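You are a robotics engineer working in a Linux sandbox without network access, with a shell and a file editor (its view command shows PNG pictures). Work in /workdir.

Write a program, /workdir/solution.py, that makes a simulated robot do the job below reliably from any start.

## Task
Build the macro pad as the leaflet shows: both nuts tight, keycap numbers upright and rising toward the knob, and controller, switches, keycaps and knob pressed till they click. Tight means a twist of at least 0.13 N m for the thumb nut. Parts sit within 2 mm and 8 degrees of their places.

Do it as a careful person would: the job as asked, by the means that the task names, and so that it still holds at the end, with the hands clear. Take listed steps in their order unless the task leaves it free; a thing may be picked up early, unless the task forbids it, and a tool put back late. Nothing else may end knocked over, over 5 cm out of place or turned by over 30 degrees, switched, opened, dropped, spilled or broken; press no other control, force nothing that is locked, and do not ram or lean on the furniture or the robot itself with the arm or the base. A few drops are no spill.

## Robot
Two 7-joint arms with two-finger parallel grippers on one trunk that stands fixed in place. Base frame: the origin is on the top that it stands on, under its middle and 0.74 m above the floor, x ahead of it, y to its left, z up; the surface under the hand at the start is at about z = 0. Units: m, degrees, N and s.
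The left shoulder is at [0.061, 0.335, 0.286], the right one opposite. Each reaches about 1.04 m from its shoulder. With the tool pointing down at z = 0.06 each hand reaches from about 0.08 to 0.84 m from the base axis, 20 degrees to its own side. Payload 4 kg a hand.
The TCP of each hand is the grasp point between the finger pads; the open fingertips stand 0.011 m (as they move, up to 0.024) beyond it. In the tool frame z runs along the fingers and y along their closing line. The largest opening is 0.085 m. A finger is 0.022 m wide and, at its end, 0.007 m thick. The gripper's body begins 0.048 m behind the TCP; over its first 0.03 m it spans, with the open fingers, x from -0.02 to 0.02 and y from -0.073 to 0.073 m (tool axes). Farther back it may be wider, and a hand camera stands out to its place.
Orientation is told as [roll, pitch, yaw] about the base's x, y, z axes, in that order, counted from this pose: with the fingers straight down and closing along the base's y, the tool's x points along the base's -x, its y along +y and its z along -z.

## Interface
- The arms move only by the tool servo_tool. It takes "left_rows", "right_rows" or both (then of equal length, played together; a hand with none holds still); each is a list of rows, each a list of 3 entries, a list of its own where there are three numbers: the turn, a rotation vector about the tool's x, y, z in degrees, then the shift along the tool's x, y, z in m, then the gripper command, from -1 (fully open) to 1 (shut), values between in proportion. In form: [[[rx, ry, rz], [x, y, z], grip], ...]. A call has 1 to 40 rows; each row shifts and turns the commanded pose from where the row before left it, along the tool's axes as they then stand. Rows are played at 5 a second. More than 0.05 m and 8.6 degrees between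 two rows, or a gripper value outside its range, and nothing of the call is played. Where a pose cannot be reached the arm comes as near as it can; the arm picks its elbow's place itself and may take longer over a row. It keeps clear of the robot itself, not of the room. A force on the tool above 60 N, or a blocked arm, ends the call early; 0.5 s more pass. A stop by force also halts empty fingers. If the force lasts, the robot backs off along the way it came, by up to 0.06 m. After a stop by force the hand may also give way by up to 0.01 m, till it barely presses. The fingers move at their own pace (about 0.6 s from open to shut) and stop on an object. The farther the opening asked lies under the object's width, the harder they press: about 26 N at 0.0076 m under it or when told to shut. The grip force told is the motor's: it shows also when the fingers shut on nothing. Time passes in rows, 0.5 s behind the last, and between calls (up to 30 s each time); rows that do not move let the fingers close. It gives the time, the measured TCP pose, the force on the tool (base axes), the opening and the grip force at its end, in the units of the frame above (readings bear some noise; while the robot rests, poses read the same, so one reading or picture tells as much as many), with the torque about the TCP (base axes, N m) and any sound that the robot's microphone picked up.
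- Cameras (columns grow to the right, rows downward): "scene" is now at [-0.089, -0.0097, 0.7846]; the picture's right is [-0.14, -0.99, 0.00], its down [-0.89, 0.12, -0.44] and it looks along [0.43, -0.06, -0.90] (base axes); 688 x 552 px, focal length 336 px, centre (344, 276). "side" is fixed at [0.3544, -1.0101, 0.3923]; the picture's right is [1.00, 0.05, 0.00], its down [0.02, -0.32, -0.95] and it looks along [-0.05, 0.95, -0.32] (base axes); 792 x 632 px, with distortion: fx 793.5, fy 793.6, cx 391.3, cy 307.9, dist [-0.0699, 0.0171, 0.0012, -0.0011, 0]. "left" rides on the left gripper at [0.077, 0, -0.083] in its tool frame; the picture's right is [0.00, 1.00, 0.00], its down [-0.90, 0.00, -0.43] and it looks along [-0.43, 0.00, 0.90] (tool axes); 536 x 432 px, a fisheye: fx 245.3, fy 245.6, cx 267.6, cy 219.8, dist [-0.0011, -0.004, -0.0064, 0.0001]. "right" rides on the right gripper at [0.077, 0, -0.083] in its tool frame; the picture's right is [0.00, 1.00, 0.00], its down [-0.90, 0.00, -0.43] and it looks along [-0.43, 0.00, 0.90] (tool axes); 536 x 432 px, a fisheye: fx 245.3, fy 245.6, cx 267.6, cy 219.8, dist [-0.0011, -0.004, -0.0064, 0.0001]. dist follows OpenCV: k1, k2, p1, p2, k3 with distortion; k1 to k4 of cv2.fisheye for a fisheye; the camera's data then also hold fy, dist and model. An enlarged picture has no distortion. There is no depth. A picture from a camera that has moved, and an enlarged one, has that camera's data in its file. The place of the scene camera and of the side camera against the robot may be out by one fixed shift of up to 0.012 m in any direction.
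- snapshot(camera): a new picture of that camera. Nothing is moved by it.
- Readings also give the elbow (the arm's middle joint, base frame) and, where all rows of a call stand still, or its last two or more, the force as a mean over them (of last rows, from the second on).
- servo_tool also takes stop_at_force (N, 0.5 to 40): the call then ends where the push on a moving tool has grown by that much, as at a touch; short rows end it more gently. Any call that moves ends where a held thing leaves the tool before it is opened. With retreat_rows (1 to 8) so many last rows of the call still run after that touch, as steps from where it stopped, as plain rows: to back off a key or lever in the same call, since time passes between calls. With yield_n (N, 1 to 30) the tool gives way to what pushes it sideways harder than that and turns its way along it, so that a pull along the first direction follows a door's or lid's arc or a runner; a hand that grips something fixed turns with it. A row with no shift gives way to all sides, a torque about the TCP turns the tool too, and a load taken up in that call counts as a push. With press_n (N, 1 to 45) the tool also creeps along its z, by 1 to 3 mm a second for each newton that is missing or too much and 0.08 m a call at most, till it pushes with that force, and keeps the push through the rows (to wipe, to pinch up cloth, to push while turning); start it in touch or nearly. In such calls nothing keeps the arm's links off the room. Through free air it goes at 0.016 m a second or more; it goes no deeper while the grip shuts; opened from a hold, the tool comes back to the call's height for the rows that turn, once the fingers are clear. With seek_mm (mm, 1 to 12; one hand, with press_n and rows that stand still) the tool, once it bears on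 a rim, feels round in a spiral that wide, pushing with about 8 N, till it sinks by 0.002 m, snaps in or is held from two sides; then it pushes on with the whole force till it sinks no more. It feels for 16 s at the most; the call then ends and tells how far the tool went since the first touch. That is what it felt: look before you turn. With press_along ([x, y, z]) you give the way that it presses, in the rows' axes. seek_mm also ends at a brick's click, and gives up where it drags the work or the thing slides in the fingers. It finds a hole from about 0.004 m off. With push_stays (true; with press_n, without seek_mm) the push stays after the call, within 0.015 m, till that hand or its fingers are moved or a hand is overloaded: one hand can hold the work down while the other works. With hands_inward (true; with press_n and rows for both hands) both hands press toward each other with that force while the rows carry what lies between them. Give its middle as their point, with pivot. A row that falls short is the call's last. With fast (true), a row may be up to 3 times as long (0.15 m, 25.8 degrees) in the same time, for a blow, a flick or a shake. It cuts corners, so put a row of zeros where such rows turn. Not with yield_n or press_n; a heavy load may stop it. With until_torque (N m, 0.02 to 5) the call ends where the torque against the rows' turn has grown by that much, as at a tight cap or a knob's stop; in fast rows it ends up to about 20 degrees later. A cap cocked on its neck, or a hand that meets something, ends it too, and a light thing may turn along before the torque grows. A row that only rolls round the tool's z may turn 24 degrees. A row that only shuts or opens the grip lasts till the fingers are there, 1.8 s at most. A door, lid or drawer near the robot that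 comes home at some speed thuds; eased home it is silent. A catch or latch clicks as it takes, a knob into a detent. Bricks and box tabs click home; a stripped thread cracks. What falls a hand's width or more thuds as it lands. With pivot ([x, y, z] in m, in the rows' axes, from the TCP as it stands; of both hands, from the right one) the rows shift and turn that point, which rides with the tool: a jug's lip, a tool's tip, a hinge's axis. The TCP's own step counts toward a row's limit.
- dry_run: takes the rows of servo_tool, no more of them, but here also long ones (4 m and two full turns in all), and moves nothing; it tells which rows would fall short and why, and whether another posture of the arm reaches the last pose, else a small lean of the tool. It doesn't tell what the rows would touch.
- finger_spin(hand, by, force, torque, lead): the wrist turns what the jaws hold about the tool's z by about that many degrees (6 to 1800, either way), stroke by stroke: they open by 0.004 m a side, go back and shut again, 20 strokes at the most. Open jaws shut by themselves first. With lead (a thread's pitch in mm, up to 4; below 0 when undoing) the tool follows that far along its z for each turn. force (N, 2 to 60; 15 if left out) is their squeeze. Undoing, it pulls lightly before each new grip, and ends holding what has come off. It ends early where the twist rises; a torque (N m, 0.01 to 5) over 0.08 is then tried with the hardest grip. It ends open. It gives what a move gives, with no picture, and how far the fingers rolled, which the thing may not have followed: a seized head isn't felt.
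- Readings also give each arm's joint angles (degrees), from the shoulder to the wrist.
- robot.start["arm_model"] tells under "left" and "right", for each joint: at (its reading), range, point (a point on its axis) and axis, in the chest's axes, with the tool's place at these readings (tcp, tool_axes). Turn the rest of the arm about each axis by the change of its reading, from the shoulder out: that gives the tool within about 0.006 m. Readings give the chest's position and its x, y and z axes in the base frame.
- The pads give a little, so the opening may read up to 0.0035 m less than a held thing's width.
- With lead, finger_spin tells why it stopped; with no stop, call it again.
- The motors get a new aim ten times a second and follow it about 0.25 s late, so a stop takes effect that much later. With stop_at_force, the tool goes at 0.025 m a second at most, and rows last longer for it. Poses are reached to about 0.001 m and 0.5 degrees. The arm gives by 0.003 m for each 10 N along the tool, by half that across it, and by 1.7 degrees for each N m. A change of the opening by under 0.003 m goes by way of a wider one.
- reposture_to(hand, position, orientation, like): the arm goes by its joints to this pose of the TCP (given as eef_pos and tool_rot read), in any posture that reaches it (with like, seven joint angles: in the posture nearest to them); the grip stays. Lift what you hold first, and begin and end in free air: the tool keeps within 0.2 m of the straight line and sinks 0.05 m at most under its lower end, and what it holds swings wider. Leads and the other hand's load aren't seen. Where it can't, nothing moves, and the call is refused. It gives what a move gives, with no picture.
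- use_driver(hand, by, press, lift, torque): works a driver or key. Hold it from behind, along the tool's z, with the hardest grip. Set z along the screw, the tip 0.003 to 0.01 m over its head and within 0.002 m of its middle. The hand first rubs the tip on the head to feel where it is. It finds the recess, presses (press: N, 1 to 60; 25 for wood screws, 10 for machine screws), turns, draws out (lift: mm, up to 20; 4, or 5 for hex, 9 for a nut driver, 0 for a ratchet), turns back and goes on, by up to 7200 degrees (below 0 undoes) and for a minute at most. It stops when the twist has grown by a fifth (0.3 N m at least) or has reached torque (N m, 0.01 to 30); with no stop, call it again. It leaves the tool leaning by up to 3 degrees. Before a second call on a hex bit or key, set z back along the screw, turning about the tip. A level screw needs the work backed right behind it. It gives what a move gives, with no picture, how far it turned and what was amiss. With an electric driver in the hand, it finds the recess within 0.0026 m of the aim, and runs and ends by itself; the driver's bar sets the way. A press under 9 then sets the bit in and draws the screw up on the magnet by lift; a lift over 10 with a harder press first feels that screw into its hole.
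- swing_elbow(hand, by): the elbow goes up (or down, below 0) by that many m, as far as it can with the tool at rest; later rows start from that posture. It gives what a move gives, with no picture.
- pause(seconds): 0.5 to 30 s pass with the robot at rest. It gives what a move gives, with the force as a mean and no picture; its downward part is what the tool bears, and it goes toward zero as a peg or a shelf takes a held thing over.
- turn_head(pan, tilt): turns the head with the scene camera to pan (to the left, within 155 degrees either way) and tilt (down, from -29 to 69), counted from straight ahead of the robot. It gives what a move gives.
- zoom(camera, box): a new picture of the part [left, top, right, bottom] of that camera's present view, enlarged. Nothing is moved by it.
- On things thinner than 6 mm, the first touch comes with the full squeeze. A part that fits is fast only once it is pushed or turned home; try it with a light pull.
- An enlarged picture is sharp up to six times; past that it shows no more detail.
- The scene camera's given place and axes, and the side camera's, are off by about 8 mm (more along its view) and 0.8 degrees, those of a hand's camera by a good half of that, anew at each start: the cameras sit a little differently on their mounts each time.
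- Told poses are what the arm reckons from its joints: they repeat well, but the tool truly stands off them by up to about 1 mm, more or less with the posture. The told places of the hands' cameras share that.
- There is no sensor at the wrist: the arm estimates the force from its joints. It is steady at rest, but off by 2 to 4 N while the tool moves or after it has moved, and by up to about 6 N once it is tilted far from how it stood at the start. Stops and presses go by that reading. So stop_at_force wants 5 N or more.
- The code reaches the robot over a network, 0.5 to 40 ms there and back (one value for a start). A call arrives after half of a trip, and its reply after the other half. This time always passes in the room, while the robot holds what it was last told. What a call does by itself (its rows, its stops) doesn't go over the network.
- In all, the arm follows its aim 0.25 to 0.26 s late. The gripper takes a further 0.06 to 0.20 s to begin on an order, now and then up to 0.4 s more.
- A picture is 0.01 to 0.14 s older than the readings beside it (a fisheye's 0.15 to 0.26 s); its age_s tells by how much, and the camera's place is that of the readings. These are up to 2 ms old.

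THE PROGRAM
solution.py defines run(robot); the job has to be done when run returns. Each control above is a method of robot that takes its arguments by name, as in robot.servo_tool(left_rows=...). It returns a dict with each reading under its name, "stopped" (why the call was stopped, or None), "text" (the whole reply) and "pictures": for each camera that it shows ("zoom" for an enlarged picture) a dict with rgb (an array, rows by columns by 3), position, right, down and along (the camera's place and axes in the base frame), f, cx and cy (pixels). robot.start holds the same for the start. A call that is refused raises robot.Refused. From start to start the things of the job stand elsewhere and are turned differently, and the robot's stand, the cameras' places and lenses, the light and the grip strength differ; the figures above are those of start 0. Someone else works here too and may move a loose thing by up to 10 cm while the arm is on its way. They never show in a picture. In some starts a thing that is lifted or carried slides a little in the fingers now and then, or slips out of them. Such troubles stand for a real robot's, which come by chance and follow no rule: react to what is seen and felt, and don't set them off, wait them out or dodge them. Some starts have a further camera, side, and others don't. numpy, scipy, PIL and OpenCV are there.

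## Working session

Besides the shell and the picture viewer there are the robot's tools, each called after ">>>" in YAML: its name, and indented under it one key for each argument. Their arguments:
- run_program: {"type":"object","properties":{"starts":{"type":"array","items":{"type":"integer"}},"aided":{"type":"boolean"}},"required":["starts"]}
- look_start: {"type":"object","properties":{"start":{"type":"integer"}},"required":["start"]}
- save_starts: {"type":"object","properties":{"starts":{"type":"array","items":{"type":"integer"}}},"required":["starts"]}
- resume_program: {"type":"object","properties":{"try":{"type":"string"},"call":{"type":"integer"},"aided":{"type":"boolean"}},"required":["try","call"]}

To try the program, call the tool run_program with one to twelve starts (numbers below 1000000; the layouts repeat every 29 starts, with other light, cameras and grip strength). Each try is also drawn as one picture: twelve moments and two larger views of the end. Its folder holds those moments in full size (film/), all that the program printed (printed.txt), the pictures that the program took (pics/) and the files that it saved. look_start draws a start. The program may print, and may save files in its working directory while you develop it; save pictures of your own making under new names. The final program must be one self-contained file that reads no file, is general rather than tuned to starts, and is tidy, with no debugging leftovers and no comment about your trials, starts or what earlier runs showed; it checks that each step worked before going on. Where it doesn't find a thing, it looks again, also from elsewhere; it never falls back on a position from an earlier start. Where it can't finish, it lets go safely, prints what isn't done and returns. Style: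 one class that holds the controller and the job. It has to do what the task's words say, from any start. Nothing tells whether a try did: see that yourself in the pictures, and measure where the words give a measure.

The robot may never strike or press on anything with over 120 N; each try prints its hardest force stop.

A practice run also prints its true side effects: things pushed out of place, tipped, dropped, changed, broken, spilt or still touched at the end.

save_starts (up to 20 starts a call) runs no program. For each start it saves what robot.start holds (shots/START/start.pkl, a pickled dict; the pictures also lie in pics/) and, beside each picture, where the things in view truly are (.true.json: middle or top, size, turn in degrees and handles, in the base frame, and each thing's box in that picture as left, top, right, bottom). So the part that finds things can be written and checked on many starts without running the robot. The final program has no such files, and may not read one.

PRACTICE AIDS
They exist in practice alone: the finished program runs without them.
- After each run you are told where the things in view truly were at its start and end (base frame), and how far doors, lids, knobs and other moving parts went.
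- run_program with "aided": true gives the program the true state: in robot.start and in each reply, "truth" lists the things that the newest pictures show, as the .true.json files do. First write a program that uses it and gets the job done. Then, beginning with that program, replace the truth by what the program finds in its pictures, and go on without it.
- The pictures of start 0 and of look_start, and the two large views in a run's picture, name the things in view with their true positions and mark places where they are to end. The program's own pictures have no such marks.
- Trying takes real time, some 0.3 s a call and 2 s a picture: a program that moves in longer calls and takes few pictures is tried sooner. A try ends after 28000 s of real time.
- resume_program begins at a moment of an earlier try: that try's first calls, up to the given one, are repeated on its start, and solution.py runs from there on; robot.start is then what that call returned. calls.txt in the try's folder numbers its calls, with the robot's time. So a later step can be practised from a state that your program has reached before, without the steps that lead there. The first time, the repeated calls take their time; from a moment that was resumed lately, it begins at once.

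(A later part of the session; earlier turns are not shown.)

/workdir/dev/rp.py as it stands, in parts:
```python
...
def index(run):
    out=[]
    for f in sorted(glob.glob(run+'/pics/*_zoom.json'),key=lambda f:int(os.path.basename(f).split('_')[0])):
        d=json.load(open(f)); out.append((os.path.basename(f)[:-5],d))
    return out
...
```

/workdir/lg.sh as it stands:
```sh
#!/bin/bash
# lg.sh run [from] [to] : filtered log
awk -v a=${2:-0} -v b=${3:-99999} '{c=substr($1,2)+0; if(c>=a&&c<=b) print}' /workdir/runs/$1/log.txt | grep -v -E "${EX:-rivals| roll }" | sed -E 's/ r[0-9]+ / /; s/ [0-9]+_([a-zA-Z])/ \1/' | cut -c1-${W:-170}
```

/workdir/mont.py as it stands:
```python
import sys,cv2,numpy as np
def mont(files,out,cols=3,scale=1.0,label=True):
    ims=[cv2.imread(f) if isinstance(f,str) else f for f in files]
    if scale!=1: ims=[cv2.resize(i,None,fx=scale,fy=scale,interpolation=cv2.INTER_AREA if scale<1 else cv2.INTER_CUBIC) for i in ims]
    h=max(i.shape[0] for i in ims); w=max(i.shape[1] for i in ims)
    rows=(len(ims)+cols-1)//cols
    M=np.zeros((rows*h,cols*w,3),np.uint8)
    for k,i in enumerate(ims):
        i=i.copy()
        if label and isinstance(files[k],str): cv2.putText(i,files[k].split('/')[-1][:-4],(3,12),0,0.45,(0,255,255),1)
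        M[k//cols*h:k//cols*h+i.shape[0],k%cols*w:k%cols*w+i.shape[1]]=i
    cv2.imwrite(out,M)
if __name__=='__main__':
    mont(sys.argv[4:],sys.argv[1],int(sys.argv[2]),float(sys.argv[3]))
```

View /tmp/m.png

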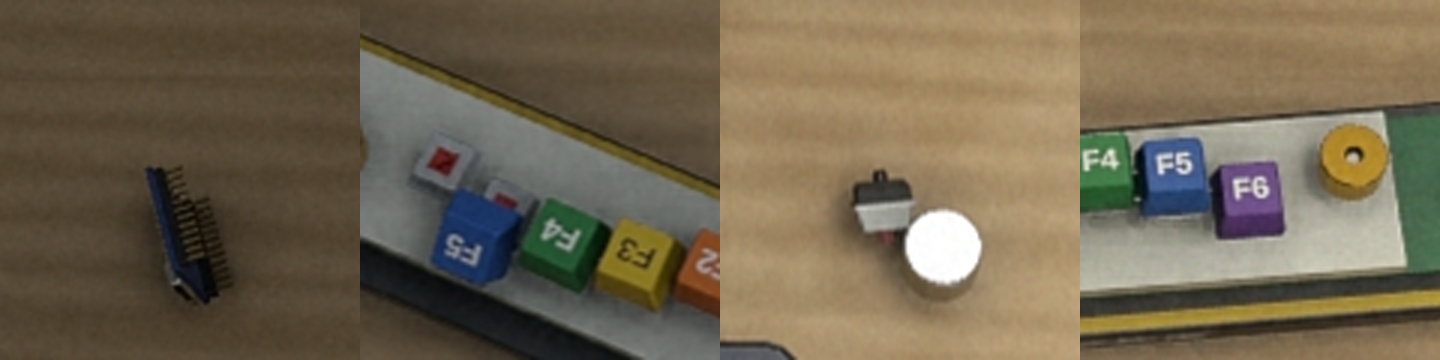

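```bash
cd /workdir; EX="rivals| roll |via| pad | held | close " W=150 ./lg.sh 038_start118 441 920 | head -90
```

```text
c441 t549 pad 0.750 [-0.10 0.02 -0.06] [265.8 -31.9 -0.9] yaw -88.5 tilt 0.1
c441 t549 seated 0.799 [0.1 -0.1 0.6] yaw 4.9 tilt 0.2
c441 t549 off [0.12 -0.06 0.56] 0.223 0
c441 t549 ===== 3 nut
c447 t564 nut 0.393 0.602 0.786 [184.2 -358.9 33.0] yaw 67.3 tilt 89.9
c452 t571 nut 0.764 0.558 0.730 [92.9 -76.0 0.6] yaw -5.6 tilt 0.3
c452 t571 grasp left seat (-84 0) 0 0.743 0.001 0.438 0.017 [85 31 0 112 0 38 -1]
c456 t581 close 0.033 [87.6 -76.9 2.6] yaw -5.7 tilt 0.2
c476 t602 nut 0.386 0.615 0.786 [184.3 -358.3 32.3] yaw 66.6 tilt 89.7
c552 t746 nut 0.423 0.462 0.683 [197.1 -349.0 31.4] yaw -25.7 tilt 81.8
c556 t751 nut 0.768 0.585 0.334 [270.3 44.6 24.1] yaw 4.7 tilt 0.2
c556 t751 grasp left seat (263 0) 0 0.743 3.502 3.569 0.047 [54 26 0 121 0 33 43]
c560 t756 close 0.735 [270.4 44.6 24.3] yaw 5.5 tilt 0.4
c562 t759 down None [0.36 -0.10 -0.11] (-0.800 -1.900 2.300)
c563 t761 shut 0.018 25.500 (-1.800 -1.600 2.400)
c567 t763 held 0.721 [-0.75 -0.07 0.46] [-1.48 -11.61 -1.18] 0.018
c579 t777 nut 0.569 0.480 0.665 [338.6 17.9 28.1] yaw -9.6 tilt 7.3
c579 t777 grasp left seat (204 -7) 0 0.743 4.059 4.132 0.050 [54 31 0 112 11 37 93]
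c583 t782 close 0.767 [339.0 16.4 30.0] yaw -10.0 tilt 11.2
c588 t787 down None [-0.38 -0.26 -0.06] (1.000 -1.300 2.900)
c589 t788 shut 0.018 25.300 (0.300 1.900 3.000)
c594 t792 held 0.796 [-0.35 0.81 2.11] [-12.33 -0.08 -1.83] 0.018
c603 t800 nut 0.546 0.516 0.696 [346.6 25.1 28.8] yaw -8.3 tilt 7.2
c617 t812 nut 0.638 0.618 0.725 [344.0 22.6 23.6] yaw -7.1 tilt 6.7
c617 t812 grasp right seat (94 -6) 0 0.744 3.652 3.854 0.046 [54 38 -0 97 5 50 37]
c621 t819 close 0.320 [344.9 16.5 21.9] yaw -5.0 tilt 6.6
c628 t824 nut 0.622 0.606 0.763 [344.3 22.7 24.7] yaw 12.2 tilt 4.0
c628 t824 grasp right seat (69 -4) 0 0.743 3.386 3.554 0.047 [52 37 -0 98 1 49 15]
c632 t830 close 0.332 [344.1 22.5 27.6] yaw 12.7 tilt 4.8
c638 t834 nut 0.506 0.591 0.721 [342.1 23.0 24.4] yaw 11.7 tilt 5.0
c642 t838 nut 0.535 0.501 0.718 [343.4 20.3 26.3] yaw 12.5 tilt 9.6
c647 t850 nut 0.401 0.617 0.788 [184.5 -358.6 32.7] yaw 66.9 tilt 90.1
c661 t862 nut 0.827 0.461 0.641 [347.0 23.6 29.6] yaw 13.5 tilt 13.4
c661 t862 grasp right seat (-21 13) 0 0.743 3.783 4.124 0.050 [61 34 -0 106 21 40 -98]
c665 t873 close 0.753 [345.4 24.7 30.0] yaw 14.1 tilt 13.3
c667 t876 down None [-0.38 0.08 0.09] (0.400 -1.300 -0.400)
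c668 t877 shut 0.018 25.900 (1.100 -0.400 -0.100)
c673 t881 held 0.785 [-2.14 -1.14 2.51] [9.33 -13.90 -2.40] 0.018
c680 t887 nut 0.491 0.465 0.667 [344.0 32.9 25.6] yaw 13.4 tilt 3.0
c685 t903 nut 0.354 0.557 0.786 [188.1 -366.8 31.1] yaw 153.9 tilt 85.5
c699 t916 nut 0.583 0.562 0.748 [345.8 27.9 23.8] yaw 13.4 tilt 6.6
c699 t916 grasp right seat (-268 -6) 0 0.744 3.578 3.658 0.046 [54 38 -0 96 5 51 35]
c703 t922 close 0.494 [347.7 27.6 26.7] yaw 14.8 tilt 8.4
c705 t925 down stopped in row 6 (right [0.75 -0.45 2.64] (-1.400 0.500 1.500)
c706 t926 shut 0.018 26.400 (2.700 -0.400 3.100)
c711 t930 held 0.780 [3.75 -0.11 0.11] [1.82 15.26 1.91] 0.018
c720 t937 nut 0.462 0.385 0.555 [412.0 -51.1 26.0] yaw 7.1 tilt 4.2
c725 t948 nut 0.361 0.583 0.787 [188.0 -366.7 30.7] yaw 154.3 tilt 85.6
c739 t960 nut 0.383 0.107 0.041 [518.9 -2.0 10.6] yaw -89.7 tilt 99.3
c744 t970 nut 0.418 0.463 0.692 [197.4 -349.2 31.4] yaw -25.8 tilt 81.9
c748 t974 nut 0.587 0.643 0.774 [414.5 -45.6 27.5] yaw 9.2 tilt 4.0
c748 t974 grasp left seat (223 -2) 0 0.744 3.401 3.515 0.054 [48 41 0 89 3 50 87]
c752 t982 close 0.763 [415.2 -48.6 33.8] yaw 9.1 tilt 0.6
c754 t984 down None [-0.10 0.04 0.01] (1.600 -1.300 2.800)
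c755 t985 shut 0.018 25.500 (0.500 -1.200 2.800)
c759 t988 held 0.776 [-0.53 -1.28 0.63] [3.08 -7.99 0.98] 0.018
c771 t1000 nut 0.562 0.512 0.679 [341.8 39.0 27.7] yaw 15.1 tilt 7.3
c771 t1000 grasp left seat (229 -6) 0 0.744 3.722 3.782 0.050 [51 31 0 111 10 39 72]
c775 t1005 close 0.770 [342.5 37.3 29.8] yaw 14.7 tilt 10.6
c780 t1010 down None [-0.01 0.33 0.73] (0.300 -1.600 4.100)
c781 t1011 shut 0.019 25.800 (1.800 -1.200 3.100)
c786 t1014 held 0.638 [0.94 -0.06 0.72] [-8.30 -3.20 0.51] 0.018
c786 t1014 seating 0.029 0.000 0.046 [62 38 0 96 -3 46 63] 177.551
c789 t1017 held 0.626 [-3.87 0.77 2.55] [-2.52 -9.68 1.94] 0.017
c801 t1030 nut 0.836 0.544 0.784 [339.2 37.2 24.2] yaw -8.0 tilt 0.3
c801 t1030 grasp left seat (251 0) 0 0.743 3.316 3.446 0.047 [46 30 0 112 -0 37 63]
c805 t1037 close 0.762 [339.1 37.7 24.5] yaw -8.1 tilt 0.4
c810 t1042 down None [-0.43 0.18 -0.36] (0.000 -0.600 0.500)
c811 t1043 shut 0.018 25.900 (0.100 -1.300 0.400)
c815 t1046 held 0.761 [-1.04 0.11 0.41] [-0.66 -11.46 -0.90] 0.018
c827 t1059 nut 0.567 0.490 0.685 [340.7 37.5 27.8] yaw -7.3 tilt 5.9
c827 t1059 grasp left seat (206 -5) 0 0.743 3.994 4.067 0.050 [51 30 0 114 9 36 96]
c831 t1066 close 0.795 [341.0 36.0 29.5] yaw -7.9 tilt 9.6
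c836 t1071 down None [0.46 0.43 -0.56] (1.800 -0.800 2.000)
c837 t1072 shut 0.018 25.500 (0.600 1.600 2.900)
c842 t1075 held 0.643 [0.37 -0.29 0.86] [-8.35 -2.02 -0.70] 0.018
c853 t1085 nut 0.633 0.543 0.746 [343.3 41.8 28.9] yaw 17.3 tilt 7.0
c853 t1085 grasp left seat (186 -7) 0 0.743 4.168 4.240 0.051 [50 29 0 117 11 31 115]
c857 t1090 close 0.815 [343.7 41.4 29.9] yaw 17.4 tilt 10.2
c861 t1095 down None [-0.22 0.48 0.02] (0.300 -2.100 1.100)
c862 t1096 shut 0.018 25.600 (0.600 -0.700 0.700)
c867 t1099 held 0.833 [0.72 0.58 1.89] [-10.93 1.56 0.03] 0.018
c876 t1108 nut 0.666 0.484 0.752 [349.1 52.8 23.9] yaw 15.5 tilt 0.5
c876 t1108 grasp left seat (252 0) 0 0.743 3.201 3.332 0.047 [44 30 0 113 0 37 64]
c880 t1114 close 0.771 [349.1 53.2 24.5] yaw 15.0 tilt 0.4
c882 t1118 down None [-0.13 0.27 -0.25] (0.900 -1.800 1.000)
c883 t1119 shut 0.018 25.600 (-0.800 0.000 1.900)
c887 t1122 held 0.742 [-1.22 -0.59 0.86] [-0.07 -11.44 -0.47] 0.018
c899 t1134 nut 0.810 0.538 0.782 [339.0 37.3 24.4] yaw 16.6 tilt 0.3
c899 t1134 grasp left seat (230 0) 0 0.743 3.430 3.478 0.047 [46 30 0 112 -1 37 84]
```

```bash
cd /workdir; EX="rivals| roll |via| close " W=150 ./lg.sh 038_start117 641 860 | head -70
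```

```text
c641 t867 ===== 7 switch
c646 t871 switch 0.845 0.725 0.757 [436.5 46.7 8.8] yaw -55.9 tilt 30.5
c646 t871 grasp left seat (34 30) 2 0.780 0.641 1.267 0.041 [60 39 0 106 44 47 -128]
c650 t884 close 0.725 [435.8 47.1 9.5] yaw -56.1 tilt 31.1
c653 t888 down stopped in row 6 (left [-0.30 -0.86 3.12] (-0.500 0.100 0.800)
c660 t895 switch 0.800 0.622 0.689 [436.2 48.1 9.4] yaw -56.0 tilt 31.0
c660 t895 grasp left seat (34 31) 2 0.780 2.486 2.899 0.041 [61 39 0 106 44 47 -129]
c664 t902 close 0.733 [435.9 47.4 9.3] yaw -56.1 tilt 31.2
c669 t908 down stopped in row 5 (left [-0.08 -0.12 3.44] (0.500 -0.100 1.200)
c676 t915 switch 0.811 0.606 0.691 [436.4 47.8 9.1] yaw -56.0 tilt 30.8
c676 t915 grasp left seat (-146 -31) 0 0.667 3.061 3.621 0.016 [61 39 0 106 44 47 51]
c680 t928 close 0.758 [434.8 46.3 8.2] yaw -56.1 tilt 31.7
c682 t931 down None [-0.17 -1.01 1.90] (0.400 -0.800 5.500)
c683 t932 shut 0.013 44.900 (-0.200 -1.100 2.000)
c688 t936 held 0.707 [-0.57 -0.38 0.51] [0.12 -0.50 0.19] 0.013
c688 t936 seating 0.093 0.002 0.043 [54 29 0 115 -1 35 34] 178.809
c692 t941 held 0.705 [-0.72 -0.20 0.56] [-0.18 0.16 -0.09] 0.013
c696 t944 held 0.727 [-0.08 0.08 0.15] [0.19 0.36 0.07] 0.013
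c696 t944 pad 0.590 [0.03 0.06 -0.25] [286.0 -2.3 0.0] yaw -87.2 tilt 0.1
c701 t948 set in stopped in row 2 (left hand): the force on the tool passed its limit at 62 N (the readings are from after the stop); the commanded po
c703 t950 held 0.721 [-0.25 0.01 0.09] [-0.70 -0.07 -0.08] 0.013
c703 t950 off [1.55 2.57 19.38] 0.606 0.063
c704 t951 seating 0.004 0.002 0.043 [55 29 0 115 0 35 32] 179.031
c708 t954 held 0.721 [0.04 -0.19 -0.21] [-0.04 0.14 -0.22] 0.013
c708 t954 pad 0.599 [0.33 0.12 0.04] [286.3 -2.2 0.1] yaw -87.1 tilt 0.1
c713 t958 set in stopped in row 2 (left hand): the force on the tool passed its limit at 62 N (the readings are from after the stop); the commanded po
c715 t959 held 0.719 [0.07 0.30 0.16] [-0.04 -0.10 0.22] 0.013
c715 t959 off [2.30 1.73 19.70] 0.524 0.173
c716 t960 seating 0.004 0.002 0.043 [55 29 0 115 0 35 32] 179.037
c720 t964 held 0.722 [0.14 0.01 -0.20] [0.28 0.20 0.27] 0.013
c720 t964 pad 0.611 [-0.28 -0.03 -0.01] [286.0 -2.2 0.1] yaw -87.1 tilt 0.1
c725 t968 set in stopped in row 2 (left hand): the force on the tool passed its limit at 63 N (the readings are from after the stop); the commanded po
c727 t969 held 0.714 [-0.34 -0.21 0.26] [-0.17 -0.07 -0.26] 0.013
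c727 t969 off [1.53 2.04 19.54] 0.401 0.416
c740 t984 switch 0.819 0.740 0.749 [230.6 -34.6 8.9] yaw -59.9 tilt 31.5
c740 t984 grasp left seat (30 32) 2 0.780 0.218 0.968 0.020 [90 41 0 103 32 58 -142]
c744 t1000 close 0.751 [230.4 -34.0 8.9] yaw -59.9 tilt 31.1
c746 t1003 down None [0.29 0.18 -0.00] (0.900 -0.100 1.400)
c747 t1004 shut 0.013 44.600 (-0.200 0.100 3.500)
c752 t1008 held 0.726 [-0.41 0.31 0.51] [0.27 -0.82 0.16] 0.013
c752 t1008 seating 0.350 0.002 0.044 [54 29 0 114 -1 35 33] 178.933
c756 t1020 held 0.706 [-0.24 -0.87 -0.02] [-0.37 -0.11 -0.22] 0.013
c760 t1023 held 0.718 [-0.01 -0.24 0.05] [-0.01 0.54 0.12] 0.013
c760 t1023 pad 0.590 [0.32 0.07 -0.24] [286.3 -2.2 -0.2] yaw -87.2 tilt 0.1
c764 t1026 STOP servo_tool stopped in row 1 (left hand): the force on the tool passed its limit at 61 N (the readings are from after the  (([0.29 0.00
c765 t1028 set in stopped in row 3 (left [-1.47 1.36 19.85] (0.100 0.500 3.100)
c767 t1029 held 0.713 [-0.06 0.35 -0.01] [-0.11 0.31 -0.00] 0.013
c767 t1029 off [1.40 1.12 19.85] 0.243 0.347
c768 t1030 seating 0.006 0.002 0.043 [55 29 0 114 0 36 32] 179.329
c772 t1033 held 0.724 [0.56 0.12 0.07] [-0.24 0.54 0.03] 0.013
c772 t1033 pad 0.615 [-0.39 -1.16 -0.19] [285.9 -3.3 -0.4] yaw -87.2 tilt 0.1
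c777 t1037 set in stopped in row 3 (left [-0.92 2.52 15.79] (1.100 -0.300 1.700)
c779 t1038 held 0.697 [-0.88 0.01 -0.08] [0.39 -0.71 -0.01] 0.013
c779 t1038 off [1.75 1.01 15.87] 0.283 0.016
c780 t1039 seating 0.004 0.002 0.043 [55 30 0 114 0 36 32] 179.349
c784 t1042 held 0.709 [0.37 -0.13 -0.08] [-0.20 0.19 -0.07] 0.013
c784 t1042 pad 0.615 [0.16 1.06 0.65] [286.1 -2.3 0.3] yaw -87.2 tilt 0.1
c789 t1047 set in stopped in row 3 (left hand): the force on the tool passed its limit at 63 N (the readings are from after the stop); the commanded p
c791 t1048 held 0.704 [0.18 0.15 0.03] [0.14 -0.68 0.02] 0.013
c791 t1048 off [1.45 0.32 18.06] 0.448 0.066
c804 t1063 switch 0.824 0.751 0.757 [231.3 -33.9 8.5] yaw -60.2 tilt 31.6
c804 t1063 grasp left seat (30 32) 2 0.780 0.303 1.076 0.019 [90 40 0 103 33 58 -142]
c808 t1078 close 0.748 [231.3 -33.8 9.0] yaw -60.1 tilt 31.0
c810 t1082 down None [0.02 -0.07 -0.32] (-0.100 -0.500 2.100)
c811 t1083 shut 0.013 44.800 (-0.400 -0.800 3.200)
c816 t1086 held 0.744 [-0.48 -0.14 0.65] [0.10 -0.69 -0.08] 0.013
c816 t1086 seating 0.350 0.002 0.044 [55 29 0 115 -1 35 33] 178.888
c820 t1098 held 0.750 [-0.35 0.06 0.17] [-0.23 -0.04 -0.15] 0.013
c824 t1101 held 0.736 [-0.14 -0.19 -0.42] [-0.15 0.46 -0.08] 0.013
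c824 t1101 pad 0.621 [0.01 0.04 -0.36] [286.1 -2.2 -0.1] yaw -87.1 tilt 0.1
```

```bash
cd /workdir; grep -n -E "^ ?(69[5-9]|70[0-3]) " runs/038_start117/calls.txt | cut -c1-330; ls runs/038_start117/dbg | grep -E "^(696|703|715|779)"; python3 mont.py /tmp/m.png 4 0.7 runs/038_start117/dbg/696_pad.jpg runs/038_start117/dbg/703_held.jpg runs/038_start117/dbg/779_held.jpg runs/038_start118/dbg/456_close.jpg; ls runs/038_start117/film; ls runs/038_start118/pics | grep scene.png
```

```text
695:695 940.0 s reposture_to
696:696 941.1 s pause
697:697 941.1 s zoom
698:698 942.0 s servo_tool
699:699 943.2 s servo_tool
700:700 944.3 s pause
701:701 944.3 s zoom
702:702 945.4 s servo_tool
703:703 946.1 s servo_tool
696_held.jpg
696_held.pkl
696_pad.jpg
696_pad.pkl
703_held.jpg
703_held.pkl
715_held.jpg
715_held.pkl
779_held.jpg
779_held.pkl
00_0s.png
01_72s.png
02_136s.png
03_263s.png
04_401s.png
05_698s.png
06_859s.png
07_1173s.png
08_1441s.png
09_1949s.png
10_2275s.png
11_2554s.png
000_scene.png
015_scene.png
1026_scene.png
1097_scene.png
517_scene.png
597_scene.png
663_scene.png
708_scene.png
747_scene.png
787_scene.png
```

View /tmp/m.png

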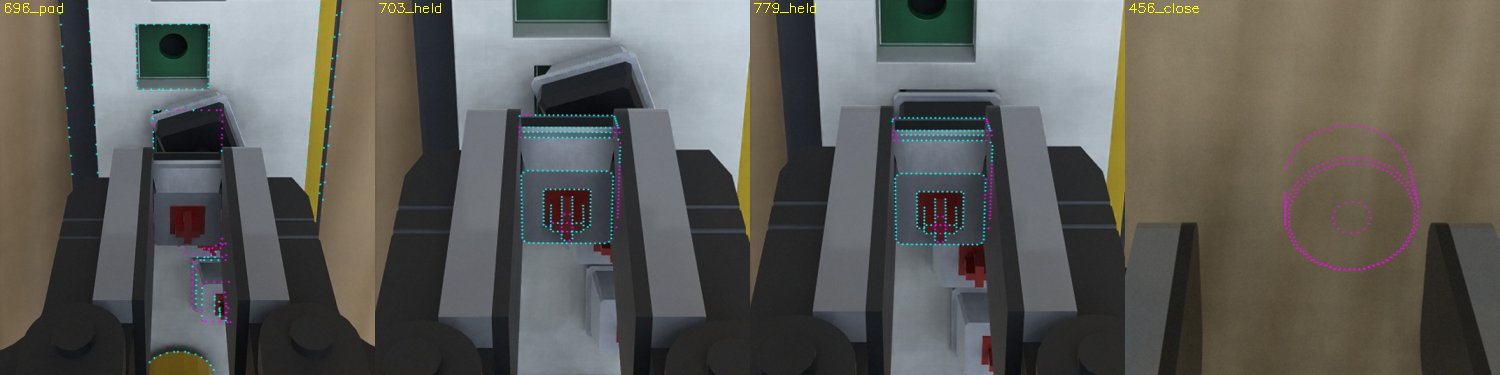

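```bash
cd /workdir; EX="rivals| roll |via| close " W=140 ./lg.sh 038_start117 554 600 | head -24; echo; EX="rivals| roll |via| close | pad | held |seating" W=140 ./lg.sh 038_start92 680 1100 | head -80
```

```text
c554 t754 pad 0.779 [0.41 0.68 0.13] [285.9 -1.6 -0.2] yaw -87.4 tilt 0.1
c554 t754 seated 0.612 [-0.3 -0.3 1.2] yaw 0.5 tilt 1.8
c554 t754 off [-0.27 -0.25 1.17] 1.797 0.529
c554 t754 ===== 6 switch
c558 t759 switch 0.704 0.683 0.711 [463.0 306.7 9.8] yaw -135.8 tilt 31.5
c558 t759 grasp left seat (-46 31) 2 0.780 0.303 1.747 0.012 [-60 39 -51 135 11 4 54]
c563 t773 close 0.736 [463.0 306.5 9.2] yaw -135.9 tilt 30.9
c566 t777 down None [0.11 -0.08 0.06] (0.300 -0.600 1.100)
c567 t778 shut 0.013 45.200 (-1.100 -0.400 3.300)
c572 t782 held 0.752 [-0.57 -0.23 0.55] [-0.27 -0.65 -0.13] 0.013
c572 t782 seating 0.227 0.002 0.044 [54 27 0 118 -1 33 34] 178.784
c575 t792 STOP reposture_to DROP the held thing left the tool (([0.28 0.02 0.09] [52.10 27.50 -1.80 118.20 0.60 33.20 33]) ([0.40 -0.33 0.66
c582 t798 pad 0.674 [0.40 -0.38 0.29] [286.3 -2.0 0.1] yaw -87.2 tilt 0.3
c582 t798 seated 0.441 [-0.9 0.3 -3.2] yaw 0.1 tilt 1.8
c582 t798 off [-0.86 0.27 -3.22] 1.799 0.103
c586 t801 switch 0.160 0.703 0.226 [278.6 12.0 17.7] yaw -104.9 tilt 72.1
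c587 t801 switch 0.267 0.670 0.173 [311.1 19.9 8.2] yaw -87.3 tilt 105.5
c588 t801 switch 0.214 0.625 0.316 [264.4 83.4 7.9] yaw 93.6 tilt 21.7
c592 t812 switch 0.887 0.698 0.687 [347.5 227.7 20.7] yaw 73.7 tilt 0.1
c592 t812 grasp left seat (254 0) 0 0.800 0.000 0.263 0.062 [20 22 0 130 -0 28 87]
c596 t817 close 0.703 [347.1 227.5 20.7] yaw 73.8 tilt 0.5
c600 t821 down None [0.16 -0.03 -0.62] (-0.800 0.000 1.600)

c680 t948 pad 0.692 [-0.15 0.28 0.06] [298.6 -66.5 0.0] yaw -91.5 tilt 0.1
c680 t948 seated 0.779 [0.2 -0.1 0.5] yaw -0.0 tilt 0.2
c680 t948 off [0.19 -0.12 0.51] 0.195 0.017
c680 t948 ===== 5 switch
c685 t959 switch 0.210 0.580 0.902 [321.1 -388.1 30.9] yaw 120.2 tilt 111.9
c689 t966 switch 0.668 0.660 0.796 [404.8 -21.6 8.5] yaw 79.9 tilt 30.1
c689 t966 grasp right seat (170 30) 2 0.780 0.325 0.687 0.037 [28 53 -0 72 -18 80 149]
c693 t974 close 0.681 [403.6 -22.3 8.4] yaw 79.8 tilt 30.5
c695 t977 down None [-0.17 -0.24 -0.10] (-0.600 2.300 2.000)
c696 t978 shut 0.016 33.500 (-0.500 2.300 2.400)
c701 t982 held 0.672 [-0.26 0.36 -0.63] [-5.65 0.51 -0.53] 0.016
c704 t989 held 0.735 [-0.76 -0.74 -0.70] [1.46 0.44 0.35] 0.016
c708 t992 held 0.724 [0.11 -0.30 -0.23] [0.32 -0.22 0.39] 0.016
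c708 t992 pad 0.675 [-0.92 1.05 -0.38] [297.6 -65.4 -0.3] yaw -91.4 tilt 0.1
c710 t995 set in None [-0.08 -0.11 5.02] (-0.700 -0.700 3.100)
c712 t996 held 0.721 [-0.38 0.21 -0.23] [0.19 -0.43 0.04] 0.016
c712 t996 off [0.48 0.14 5.24] 0.373 0.135
c717 t1009 held 0.448 [0.81 0.55 -0.15] [7.84 -1.16 3.17] 0.016
c721 t1014 held 0.527 [0.47 0.20 -0.02] [-0.99 1.74 2.60] 0.016
c721 t1014 pad 0.653 [-0.56 -1.75 0.41] [297.1 -67.2 0.1] yaw -91.3 tilt 0.0
c723 t1019 set in None [-0.26 0.09 4.90] (-1.300 -0.100 2.600)
c725 t1020 held 0.448 [-0.04 0.38 0.03] [-0.96 1.39 -0.22] 0.016
c725 t1020 off [0.10 -0.16 4.89] 1.736 0.423
c730 t1028 press 24 0.809 (0.600 -3.400 18.800)
c734 t1031 pad 0.702 [-0.52 0.56 0.18] [296.6 -66.6 0.3] yaw -91.3 tilt 0.1
c734 t1031 seated 0.335 [0.4 0.1 3.7] yaw -3.4 tilt 1.7
c738 t1034 switch 0.288 0.713 0.235 [285.9 -19.5 31.2] yaw 99.0 tilt 70.7
c739 t1034 switch 0.180 0.690 0.321 [285.0 9.7 30.0] yaw -5.2 tilt 28.4
c740 t1034 switch 0.185 0.475 0.246 [283.1 -53.0 30.8] yaw 9.3 tilt 135.5
c744 t1044 switch 0.673 0.706 0.733 [86.8 113.8 8.2] yaw 137.2 tilt 30.4
c744 t1044 grasp right seat (227 30) 2 0.780 0.212 1.094 0.040 [75 54 -0 70 -14 84 157]
c748 t1064 close 0.654 [86.1 114.5 8.8] yaw 137.4 tilt 31.0
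c750 t1068 down None [-0.31 -0.10 0.26] (-1.800 1.500 1.500)
c751 t1068 shut 0.016 33.800 (-1.600 1.400 1.500)
c756 t1072 held 0.445 [0.89 -0.33 -0.74] [14.26 -0.74 5.79] 0.016
c769 t1087 switch 0.658 0.681 0.757 [194.9 97.1 8.2] yaw 123.0 tilt 30.8
c769 t1087 grasp right seat (213 31) 2 0.780 0.271 0.759 0.016 [61 55 -0 68 -14 85 157]
c773 t1094 close 0.669 [194.9 96.4 8.6] yaw 123.1 tilt 30.9
c776 t1098 down None [-0.31 -0.09 -0.20] (-0.400 1.400 0.800)
c777 t1099 shut 0.016 33.400 (-0.900 1.000 0.700)
c782 t1103 held 0.646 [-0.44 0.75 -0.61] [5.70 -0.09 0.24] 0.016
c786 t1113 held 0.728 [-1.66 -1.12 -0.68] [-0.49 -0.19 -0.25] 0.016
c790 t1117 held 0.719 [0.36 -0.52 0.08] [2.45 -0.10 1.46] 0.016
c790 t1117 pad 0.705 [1.41 1.33 -0.26] [298.0 -65.3 -0.0] yaw -91.5 tilt 0.1
c795 t1122 set in stopped in row 4 (right [-0.77 1.42 8.36] (-2.100 0.000 3.500)
c797 t1123 held 0.711 [-1.22 0.55 -8.50] [0.58 -2.85 -1.57] 0.015
c797 t1123 off [-0.17 -1.21 16.96] 2.821 1.078
c812 t1146 switch 0.643 0.711 0.787 [194.8 100.9 8.9] yaw 64.1 tilt 30.8
c812 t1146 grasp right seat (154 31) 2 0.780 0.300 0.574 0.024 [49 40 -0 102 -38 53 133]
c816 t1153 close 0.642 [195.0 100.9 9.4] yaw 64.1 tilt 31.3
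c821 t1159 down None [0.42 0.15 -0.06] (0.600 0.300 2.000)
c822 t1160 shut 0.013 34.200 (1.900 0.200 4.500)
c827 t1163 held 0.709 [-0.82 -0.21 0.94] [-0.40 -1.57 0.22] 0.013
c831 t1171 held 0.693 [-1.26 -0.52 -0.25] [1.20 0.55 0.38] 0.013
c833 t1173 TEXT servo_tool (heard: snap)
c835 t1174 held 0.768 [0.05 0.05 0.11] [1.04 -0.42 0.74] 0.013
c835 t1174 pad 0.692 [-0.12 0.18 0.01] [297.9 -65.1 0.0] yaw -91.4 tilt 0.1
c840 t1178 set in stopped in row 2 (right hand): the force on the tool passed its limit at 61 N (the readings are from after the stop); the 
c842 t1179 held 0.717 [-0.43 0.28 -0.26] [-0.56 -0.42 -0.43] 0.013
c842 t1179 off [0.14 0.23 18.59] 0.681 0.424
c847 t1183 held 0.759 [0.19 -0.41 0.14] [0.61 0.31 0.46] 0.013
c847 t1183 pad 0.710 [-0.14 -0.23 -0.20] [297.7 -65.3 -0.2] yaw -91.4 tilt 0.1
c852 t1187 set in stopped in row 2 (right hand): the force on the tool passed its limit at 62 N (the readings are from after the stop); the 
c854 t1188 held 0.705 [0.20 0.42 -0.09] [-0.78 -0.25 -0.54] 0.013
c854 t1188 off [-1.09 0.38 18.72] 1.010 0.301
c859 t1192 held 0.769 [0.12 -0.32 0.23] [0.58 -0.05 0.26] 0.013
c859 t1192 pad 0.676 [0.14 0.28 -0.06] [297.9 -65.0 -0.3] yaw -91.4 tilt 0.1
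c864 t1196 set in stopped in row 2 (right hand): the force on the tool passed its limit at 60 N (the readings are from after the stop); the 
c866 t1197 held 0.729 [-0.13 0.05 -0.00] [0.15 -0.01 0.34] 0.013
c866 t1197 off [-0.54 0.86 18.53] 0.057 0.187
c879 t1216 switch 0.758 0.704 0.762 [194.7 107.3 8.5] yaw 29.9 tilt 31.1
c879 t1216 grasp right seat (120 31) 2 0.780 0.216 0.695 0.016 [50 32 -0 123 -68 32 132]
c883 t1224 close 0.619 [195.2 107.1 9.0] yaw 29.8 tilt 31.4
c885 t1228 down None [-0.64 0.43 -0.38] (1.300 -0.100 1.200)
c886 t1229 shut 0.016 33.700 (-0.100 0.500 0.600)
c891 t1232 held 0.684 [-0.51 -0.35 -0.37] [-6.49 -0.66 -0.19] 0.016
c895 t1248 held 0.382 [0.09 0.05 -0.45] [-0.34 -0.29 -2.52] 0.016
c908 t1265 switch 0.631 0.681 0.755 [202.7 95.5 8.3] yaw -121.1 tilt 30.3
c908 t1265 grasp right seat (-31 30) 2 0.780 0.297 0.475 0.019 [92 46 -0 90 28 65 -139]
c912 t1271 close 0.665 [203.7 95.8 8.1] yaw -121.2 tilt 30.7
```

```bash
cd /workdir; d=runs/038_start92/dbg; python3 mont.py /tmp/m.png 4 0.7 $d/701_held.jpg $d/712_held.jpg $d/717_held.jpg $d/725_held.jpg $d/734_seated.jpg $d/738_switch.jpg $d/756_held.jpg $d/895_held.jpg; W=170 ./lg.sh 038_start92 700 735 | grep seating
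```

```text
c701 t982 seating 2.410 0.004 0.036 [50 32 -0 110 -6 43 43] 174.117
c713 t997 seating 3.511 0.004 0.037 [56 27 -0 118 5 32 -151] 176.168
c717 t1009 seating 3.826 0.004 0.036 [51 31 -0 112 -4 41 -135] 175.899
```

View /tmp/m.png

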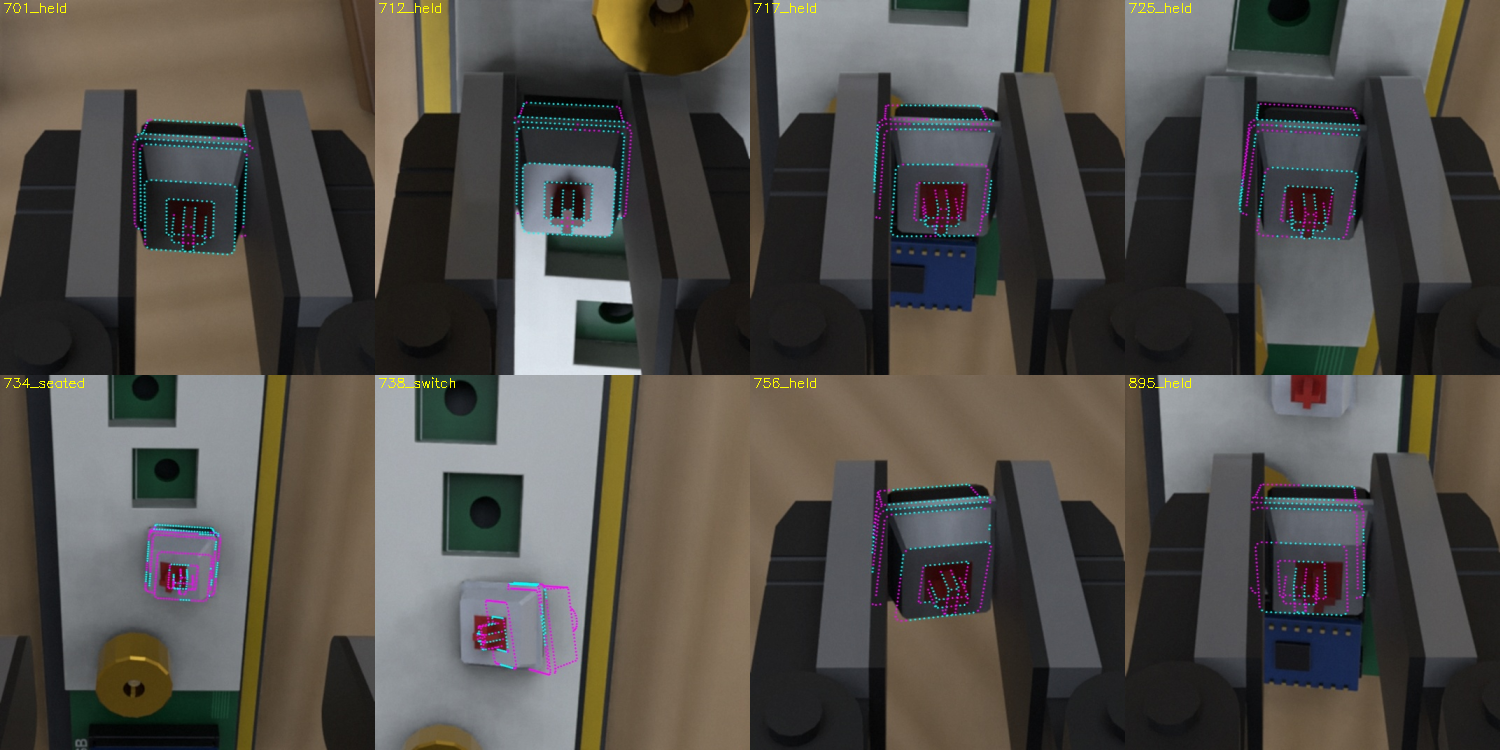

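```bash
cd /workdir; cat > dev/t_sw.py <<'E'
import glob,re,numpy as np,sys,collections
rows=[]
num=lambda s:[float(x) for x in re.findall(r'-?\d+\.?\d*',s)]
for f in sorted(sum((glob.glob(f'/workdir/runs/{r}_start*/log.txt') for r in sys.argv[1:]),[])):
    cur=None; g=None
    for l in open(f):
        w=l.split(); k=re.sub(r'^\d+_','',w[3]); rest=' '.join(w[4:])
        if k=='=====': cur=w[5] if len(w)>5 else None; g=None
        if cur!='switch': continue
        if k=='switch': tl=num(rest)[-1]
        if k=='grasp': n=num(rest); g=dict(run=f.split('/')[-2][:3]+':'+f.split('/')[-2][9:],c=w[0],seat=w[5]=='seat',lean=n[1],off=n[2],cover=n[3],tilt=tl,held=[],ins=[],snap=False,seatcost=[])
        if g is None: continue
        if k=='close': g['z']=num(rest)[3]
        if k=='down': g['dz']=num(rest[rest.index('['):])[2]; g['stop']='stopped' in rest
        if k=='shut': g['w'],g['F']=num(rest)[:2]; rows.append(g)
        if k=='held': g['held'].append(num(rest))
        if k=='seating': g['seatcost'].append(num(rest)[0])
        if k=='off' and not g['snap']: g['ins'].append(num(rest)[2])
        if k=='TEXT' and 'snap' in rest: g['snap']=True
R=[g for g in rows if g['held'] and g['seat']]
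print(len(R))
for lo,hi in((0,0.0145),(0.0145,0.03)):
    S=[g for g in R if lo<g['w']<=hi]; rock=np.array([abs(g['held'][0][4]) for g in S])
    print('width',lo,hi,len(S),'rock',np.percentile(rock,[10,50,90,98]).round(1),'min clear',np.percentile([min(h[0] for h in g['held']) for g in S],[2,10,50]).round(2),'first try',np.mean([g['snap'] and len(g['ins'])==1 for g in S]).round(2),'snap',np.mean([g['snap'] for g in S]).round(2))
T=collections.defaultdict(list)
for g in R: T[g['run']].append(g)
for r,S in T.items(): print(r,'F%.0f'%S[0]['F'],' '.join(f"{g['w']*1000:.0f}/{g['held'][0][4]:+.0f}/{g['held'][0][3]:+.1f}{'' if g['snap'] and len(g['ins'])==1 else '*'}" for g in S[:9]))
import pickle; pickle.dump(R,open('/tmp/sw.pkl','wb'))
E
python3 dev/t_sw.py 029 037 038
```

```text
232
width 0 0.0145 86 rock [0.1 0.4 6.6 7.8] min clear [0.55 0.61 0.68] first try 0.74 snap 0.81
width 0.0145 0.03 146 rock [ 0.5  3.3  7.5 13.9] min clear [0.44 0.57 0.65] first try 0.69 snap 0.73
029:10 F27 15/+2/+0.5* 16/-4/-1.0 13/-0/+0.9 15/+4/-0.1 13/+0/+0.5 13/+0/+1.1
029:12 F22 13/+1/+1.0 15/+3/-0.0 16/+2/+0.1 16/-1/-0.4 16/+0/+0.2 15/+1/+0.5
029:14 F34 13/-0/+0.2 13/+0/+1.0 13/-1/+0.8 13/-0/+0.7 13/+0/+0.5 13/-2/+0.4
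029:15 F32 16/-2/+0.2 13/-0/+0.7 13/-0/+0.8 13/+0/+0.7* 15/+9/-0.1 16/-4/-0.3
029:17 F33 13/-4/+0.4 13/-8/+0.1 15/-10/-0.7 13/-0/+0.6 13/-1/+0.9 16/-6/-0.4
029:7 F27 16/+1/-0.4 16/-0/-0.1 16/-1/-0.1 16/-2/+0.3 15/+4/+0.5 15/+7/+0.4
029:8 F36 15/-4/-0.5 13/-1/+0.2* 15/+7/-0.8 15/-4/-0.5 15/-5/-0.2 15/-2/-0.3 15/+3/+0.2
029:9 F44 16/-3/-1.7 15/+4/+0.5 16/-7/-0.9 13/-1/+0.9 16/-2/-0.3 15/-10/+0.2
037:100 F39 16/-3/+0.2 13/-1/+0.7 13/-1/+0.8 16/-0/-0.2 13/-1/+0.6 13/-1/+0.4
037:105 F22 14/-7/+0.7 16/-7/-0.3* 16/+1/+0.1 16/-1/-0.1* 16/-6/-0.7 15/+3/+0.3 16/+6/-0.4* 16/-8/-1.4* 15/+2/+0.5
037:106 F30 16/-1/+0.6* 14/+1/+0.1* 15/+3/+0.0 16/+2/-0.3 16/-2/-0.5* 16/-0/+0.2 13/-0/+0.6
037:118 F26 15/+10/+0.3 16/+0/+0.2 13/+0/+0.5 14/+6/+0.4 13/-0/+0.8 16/-1/-0.5
037:119 F24 16/-4/-0.4 16/+0/-0.2 16/-0/-0.2 16/+1/-0.3 16/+0/+0.1 16/-6/-0.5
037:126 F35 15/+4/+0.2 16/-1/-0.2* 16/-6/-0.6 16/-5/-0.9 16/+3/+0.2 16/-1/-0.6* 16/-2/-0.2 16/-6/-1.3
037:62 F35 13/+0/+0.7 15/-3/-0.6* 13/+1/-0.0 15/+2/+0.4 15/-0/+0.2 14/-7/+0.2*
037:64 F39 15/-5/-0.5 15/+1/-0.3* 13/+0/+0.9 13/-1/+0.5* 15/-3/-0.1 15/+1/+0.2 15/-4/-0.3
037:74 F26 16/-3/-0.3 15/-4/-0.3* 16/+0/+0.3 13/-0/+0.9 13/-2/+0.6 15/-1/-0.1 13/-0/+0.2
037:92 F34 16/+0/+0.1 16/+12/-0.7* 13/+7/+0.3 16/+2/-0.0 16/-3/-0.0 13/-0/+0.5 13/+0/+0.4
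038:105 F22 16/-0/+0.4 16/+3/-0.8 16/-5/-0.8 16/-5/-0.7 13/-0/+0.5 16/+2/+0.2
038:116 F36 14/+7/+0.7 16/-6/-0.5* 13/-2/+0.3 16/+6/-0.2 13/-0/+0.6 14/+7/+0.4 13/+1/+0.6
038:117 F45 15/+3/+0.2 13/-0/+0.6* 13/+0/+0.8 13/+0/+0.5* 13/+0/+0.5* 13/+0/+0.7* 13/-0/+0.6* 15/-2/-0.3* 13/-0/+0.6*
038:118 F26 14/-7/+0.4 16/-4/-0.8* 13/-0/+0.9 13/-0/+0.6 13/+1/+0.9 16/-5/-0.7 16/-3/-0.6
038:119 F24 16/-7/-0.6* 16/-8/-1.2* 16/-4/-0.8* 13/-0/+1.1 16/-2/-0.6 14/-9/+0.9 16/-0/-0.0 16/-5/-0.6
038:133 F35 15/-10/+0.0 16/+0/+0.3* 16/+2/-0.3 13/-0/+0.8 16/+6/-0.6* 16/+4/-0.8* 16/+4/-0.7* 16/+4/-0.6* 16/+2/+0.0
038:62 F35 13/+0/+0.3 15/-1/-0.3* 13/+1/+0.4* 13/+0/+0.5* 15/-1/-0.2* 15/+3/-0.7 15/-1/+0.2 14/-7/+0.5
038:64 F38 15/-7/-0.6* 15/-4/-0.6* 13/-0/+0.7 15/-4/-0.5 15/+1/+0.1 15/-3/-0.1 15/+10/+0.3 15/-3/+0.2
038:74 F26 16/-4/-0.3 16/-6/-0.6* 13/-0/-0.0 14/-2/-0.3 13/-1/+0.6* 13/-1/+0.8 13/-1/+0.6
038:92 F34 16/-6/-0.6* 16/+14/-0.7* 16/+6/-0.6* 13/-0/+0.9* 16/-6/-0.4* 13/+7/+0.2* 16/+15/-0.6* 13/+1/+0.9* 16/+1/-0.4*
038:95 F28 13/+3/-0.4 15/+7/+0.5* 15/+7/+0.5 13/-1/+0.8 13/-0/+1.6 13/+0/+1.0 15/+12/-0.0
038:99 F33 15/-6/-0.8* 15/-6/-0.4 15/-2/-0.4 15/+5/-0.5 13/-0/+0.9* 15/+2/-0.6 15/-3/-0.5 15/-2/-0.4
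```

```bash
cd /workdir; EX="rivals| roll |via| close | pad | held |seating" W=140 ./lg.sh 038_start116 229 640 | grep -v " stroke\| seated" | head -60; python3 - <<'E'
import cv2
a=cv2.imread('runs/038_start118/pics/517_scene.png'); b=cv2.imread('runs/038_start118/film/03_'+[f for f in __import__('os').listdir('runs/038_start118/film') if f.startswith('03')][0][3:])
print(a.shape,b.shape)
a=cv2.resize(a[250:552,150:550],None,fx=2,fy=2,interpolation=cv2.INTER_CUBIC)
b=cv2.resize(b,(int(b.shape[1]*a.shape[0]/b.shape[0]),a.shape[0]))
import numpy as np; cv2.imwrite('/tmp/m.png',np.hstack([a,b]))
E
```

```text
c229 t319 pad 0.839 [-0.63 -0.04 -0.22] [133.5 -42.2 -0.3] yaw -107.0 tilt 0.2
c229 t319 off [-0.22 0.29 0.09] 0.074 0.021
c229 t319 ===== 2 nut
c234 t330 nut 0.897 0.700 0.854 [384.7 -333.0 0.0] yaw 3.6 tilt 0.2
c234 t330 grasp right seat (60 0) 0 0.743 0.002 0.435 0.046 [-0 24 -0 126 0 30 60]
c238 t339 close 0.864 [385.3 -332.6 -0.3] yaw 3.5 tilt 0.4
c241 t343 down None [-0.41 0.03 -0.04] (0.200 -1.500 0.200)
c242 t344 shut 0.018 36.500 (1.700 -1.100 0.300)
c246 t347 held 0.808 [-0.04 -0.11 -0.16] [1.00 -0.32 -0.57] 0.018
c249 t352 held 0.726 [0.19 -0.92 -0.06] [-0.06 -0.11 -0.35] 0.018
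c259 t363 pad 0.721 [-1.23 -1.10 -0.26] [132.2 -43.3 -0.6] yaw -106.8 tilt 0.3
c263 t366 nut 0.406 0.590 0.314 [172.3 58.0 24.5] yaw 3.3 tilt 5.4
c268 t376 nut 0.362 0.726 0.806 [229.7 -220.6 18.9] yaw -123.7 tilt 90.8
c273 t385 nut 0.825 0.626 0.803 [487.2 -302.0 0.2] yaw 19.3 tilt 0.2
c273 t385 grasp right seat (76 0) 0 0.743 0.000 0.361 0.017 [4 33 -0 108 -0 40 72]
c277 t392 close 0.877 [487.7 -301.7 -0.0] yaw 19.1 tilt 0.4
c282 t397 down None [-0.56 -0.34 -0.34] (-0.900 -1.600 2.600)
c283 t398 shut 0.018 37.000 (-0.400 -1.400 1.900)
c287 t401 held 0.807 [-0.45 -0.27 0.03] [0.87 -0.11 0.28] 0.018
c290 t406 held 0.763 [0.37 -0.75 -0.07] [-0.03 -0.18 0.33] 0.018
c294 t409 held 0.765 [0.20 0.10 0.19] [0.26 -0.03 0.28] 0.018
c294 t409 pad 0.686 [0.61 -0.36 -0.27] [132.9 -43.6 -0.8] yaw -106.9 tilt 0.2
c296 t412 set in stopped in row 5 (right [0.21 0.28 5.18] (-0.900 -0.700 0.000)
c298 t413 held 0.734 [0.38 0.10 -0.39] [-0.48 0.09 1.01] 0.018
c298 t413 off [-0.26 -0.69 5.57] 0.197 0
c301 t416 pad 0.727 [0.67 -0.01 -0.26] [133.5 -43.6 -1.1] yaw -106.9 tilt 0.1
c305 t423 pad 0.783 [0.18 -0.21 0.83] [133.7 -43.8 -0.2] yaw -107.0 tilt 0.1
c314 t434 pad 0.681 [0.45 0.30 -0.68] [134.2 -43.5 -0.9] yaw -107.0 tilt 0.1
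c318 t441 pad 0.816 [-0.11 -0.07 0.44] [134.0 -43.6 -0.5] yaw -107.0 tilt 0.1
c325 t450 pad 0.727 [-0.09 0.09 -0.59] [133.9 -43.5 -1.1] yaw -107.0 tilt 0.1
c329 t457 pad 0.820 [0.18 0.05 0.45] [134.1 -43.5 -0.6] yaw -107.0 tilt 0.1
c336 t466 pad 0.705 [-0.24 0.09 -0.42] [133.9 -43.4 -1.1] yaw -107.0 tilt 0.0
c340 t474 pad 0.815 [0.20 -0.17 0.56] [134.1 -43.5 -0.5] yaw -107.0 tilt 0.1
c348 t483 pad 0.704 [-0.17 0.09 -0.46] [133.9 -43.4 -1.0] yaw -107.0 tilt 0.1
c352 t490 pad 0.801 [0.21 -0.31 0.60] [134.1 -43.8 -0.4] yaw -107.1 tilt 0.1
c360 t500 pad 0.671 [0.09 -0.07 -0.36] [134.2 -43.8 -0.7] yaw -107.0 tilt 0.1
c364 t507 pad 0.811 [-0.10 0.02 0.07] [134.1 -43.8 -0.6] yaw -107.0 tilt 0.1
c373 t517 pad 0.700 [0.35 0.15 -0.31] [134.5 -43.7 -1.0] yaw -107.2 tilt 0.1
c377 t524 pad 0.820 [0.19 -0.18 0.24] [134.7 -43.8 -0.7] yaw -107.2 tilt 0.1
c386 t534 pad 0.702 [-0.16 0.22 -0.39] [134.5 -43.6 -1.1] yaw -107.2 tilt 0.1
c390 t541 pad 0.809 [-0.01 -0.04 0.64] [134.5 -43.7 -0.5] yaw -107.2 tilt 0.1
c396 t547 pad 0.813 [-0.12 -0.37 -0.00] [134.4 -44.0 -0.5] yaw -107.2 tilt 0.1
c399 t550 pad 0.709 [-0.32 0.33 -0.60] [134.0 -43.7 -1.1] yaw -107.4 tilt 0.0
c402 t553 pad 0.588 [-0.16 0.54 0.73] [133.9 -43.2 -0.3] yaw -107.6 tilt 0.2
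c405 t556 pad 0.622 [0.56 -0.40 -0.92] [134.5 -43.6 -1.3] yaw -107.4 tilt 0.0
c410 t561 pad 0.789 [0.11 0.15 0.17] [134.6 -43.4 -1.1] yaw -107.3 tilt 0.2
c410 t561 off [-0.49 -0.11 0.57] 0.193 0
c410 t561 ===== 3 nut
c424 t575 nut 0.488 0.767 0.801 [219.0 -212.7 8.7] yaw 55.7 tilt 85.8
c428 t580 nut 0.435 0.573 0.312 [180.1 63.0 23.0] yaw 3.5 tilt 175.3
c505 t734 nut 0.352 0.668 0.794 [235.0 -218.7 19.7] yaw -123.1 tilt 91.0
c509 t740 nut 0.443 0.721 0.364 [174.5 58.5 4.8] yaw 19.4 tilt 9.6
c510 t740 nut 0.318 0.113 0.108 [153.8 69.4 31.8] yaw 134.5 tilt 87.8
c511 t740 nut 0.347 0.137 0.091 [155.9 53.9 30.0] yaw -106.9 tilt 89.0
c530 t784 nut 0.745 0.568 0.386 [162.6 28.9 24.6] yaw 0.5 tilt 0.1
c530 t784 grasp left seat (259 0) 0 0.743 3.287 3.494 0.030 [71 23 0 128 0 29 30]
c534 t792 close 0.766 [162.6 28.9 25.1] yaw 0.4 tilt 0.1
c536 t795 down None [0.31 0.61 -0.27] (-1.200 -0.500 -0.800)
c537 t796 shut 0.018 36.400 (-3.800 -0.100 -0.300)
c541 t799 held 0.737 [-1.71 -0.43 0.46] [0.28 -11.20 -0.79] 0.018
(552, 688, 3) (400, 640, 3)
```

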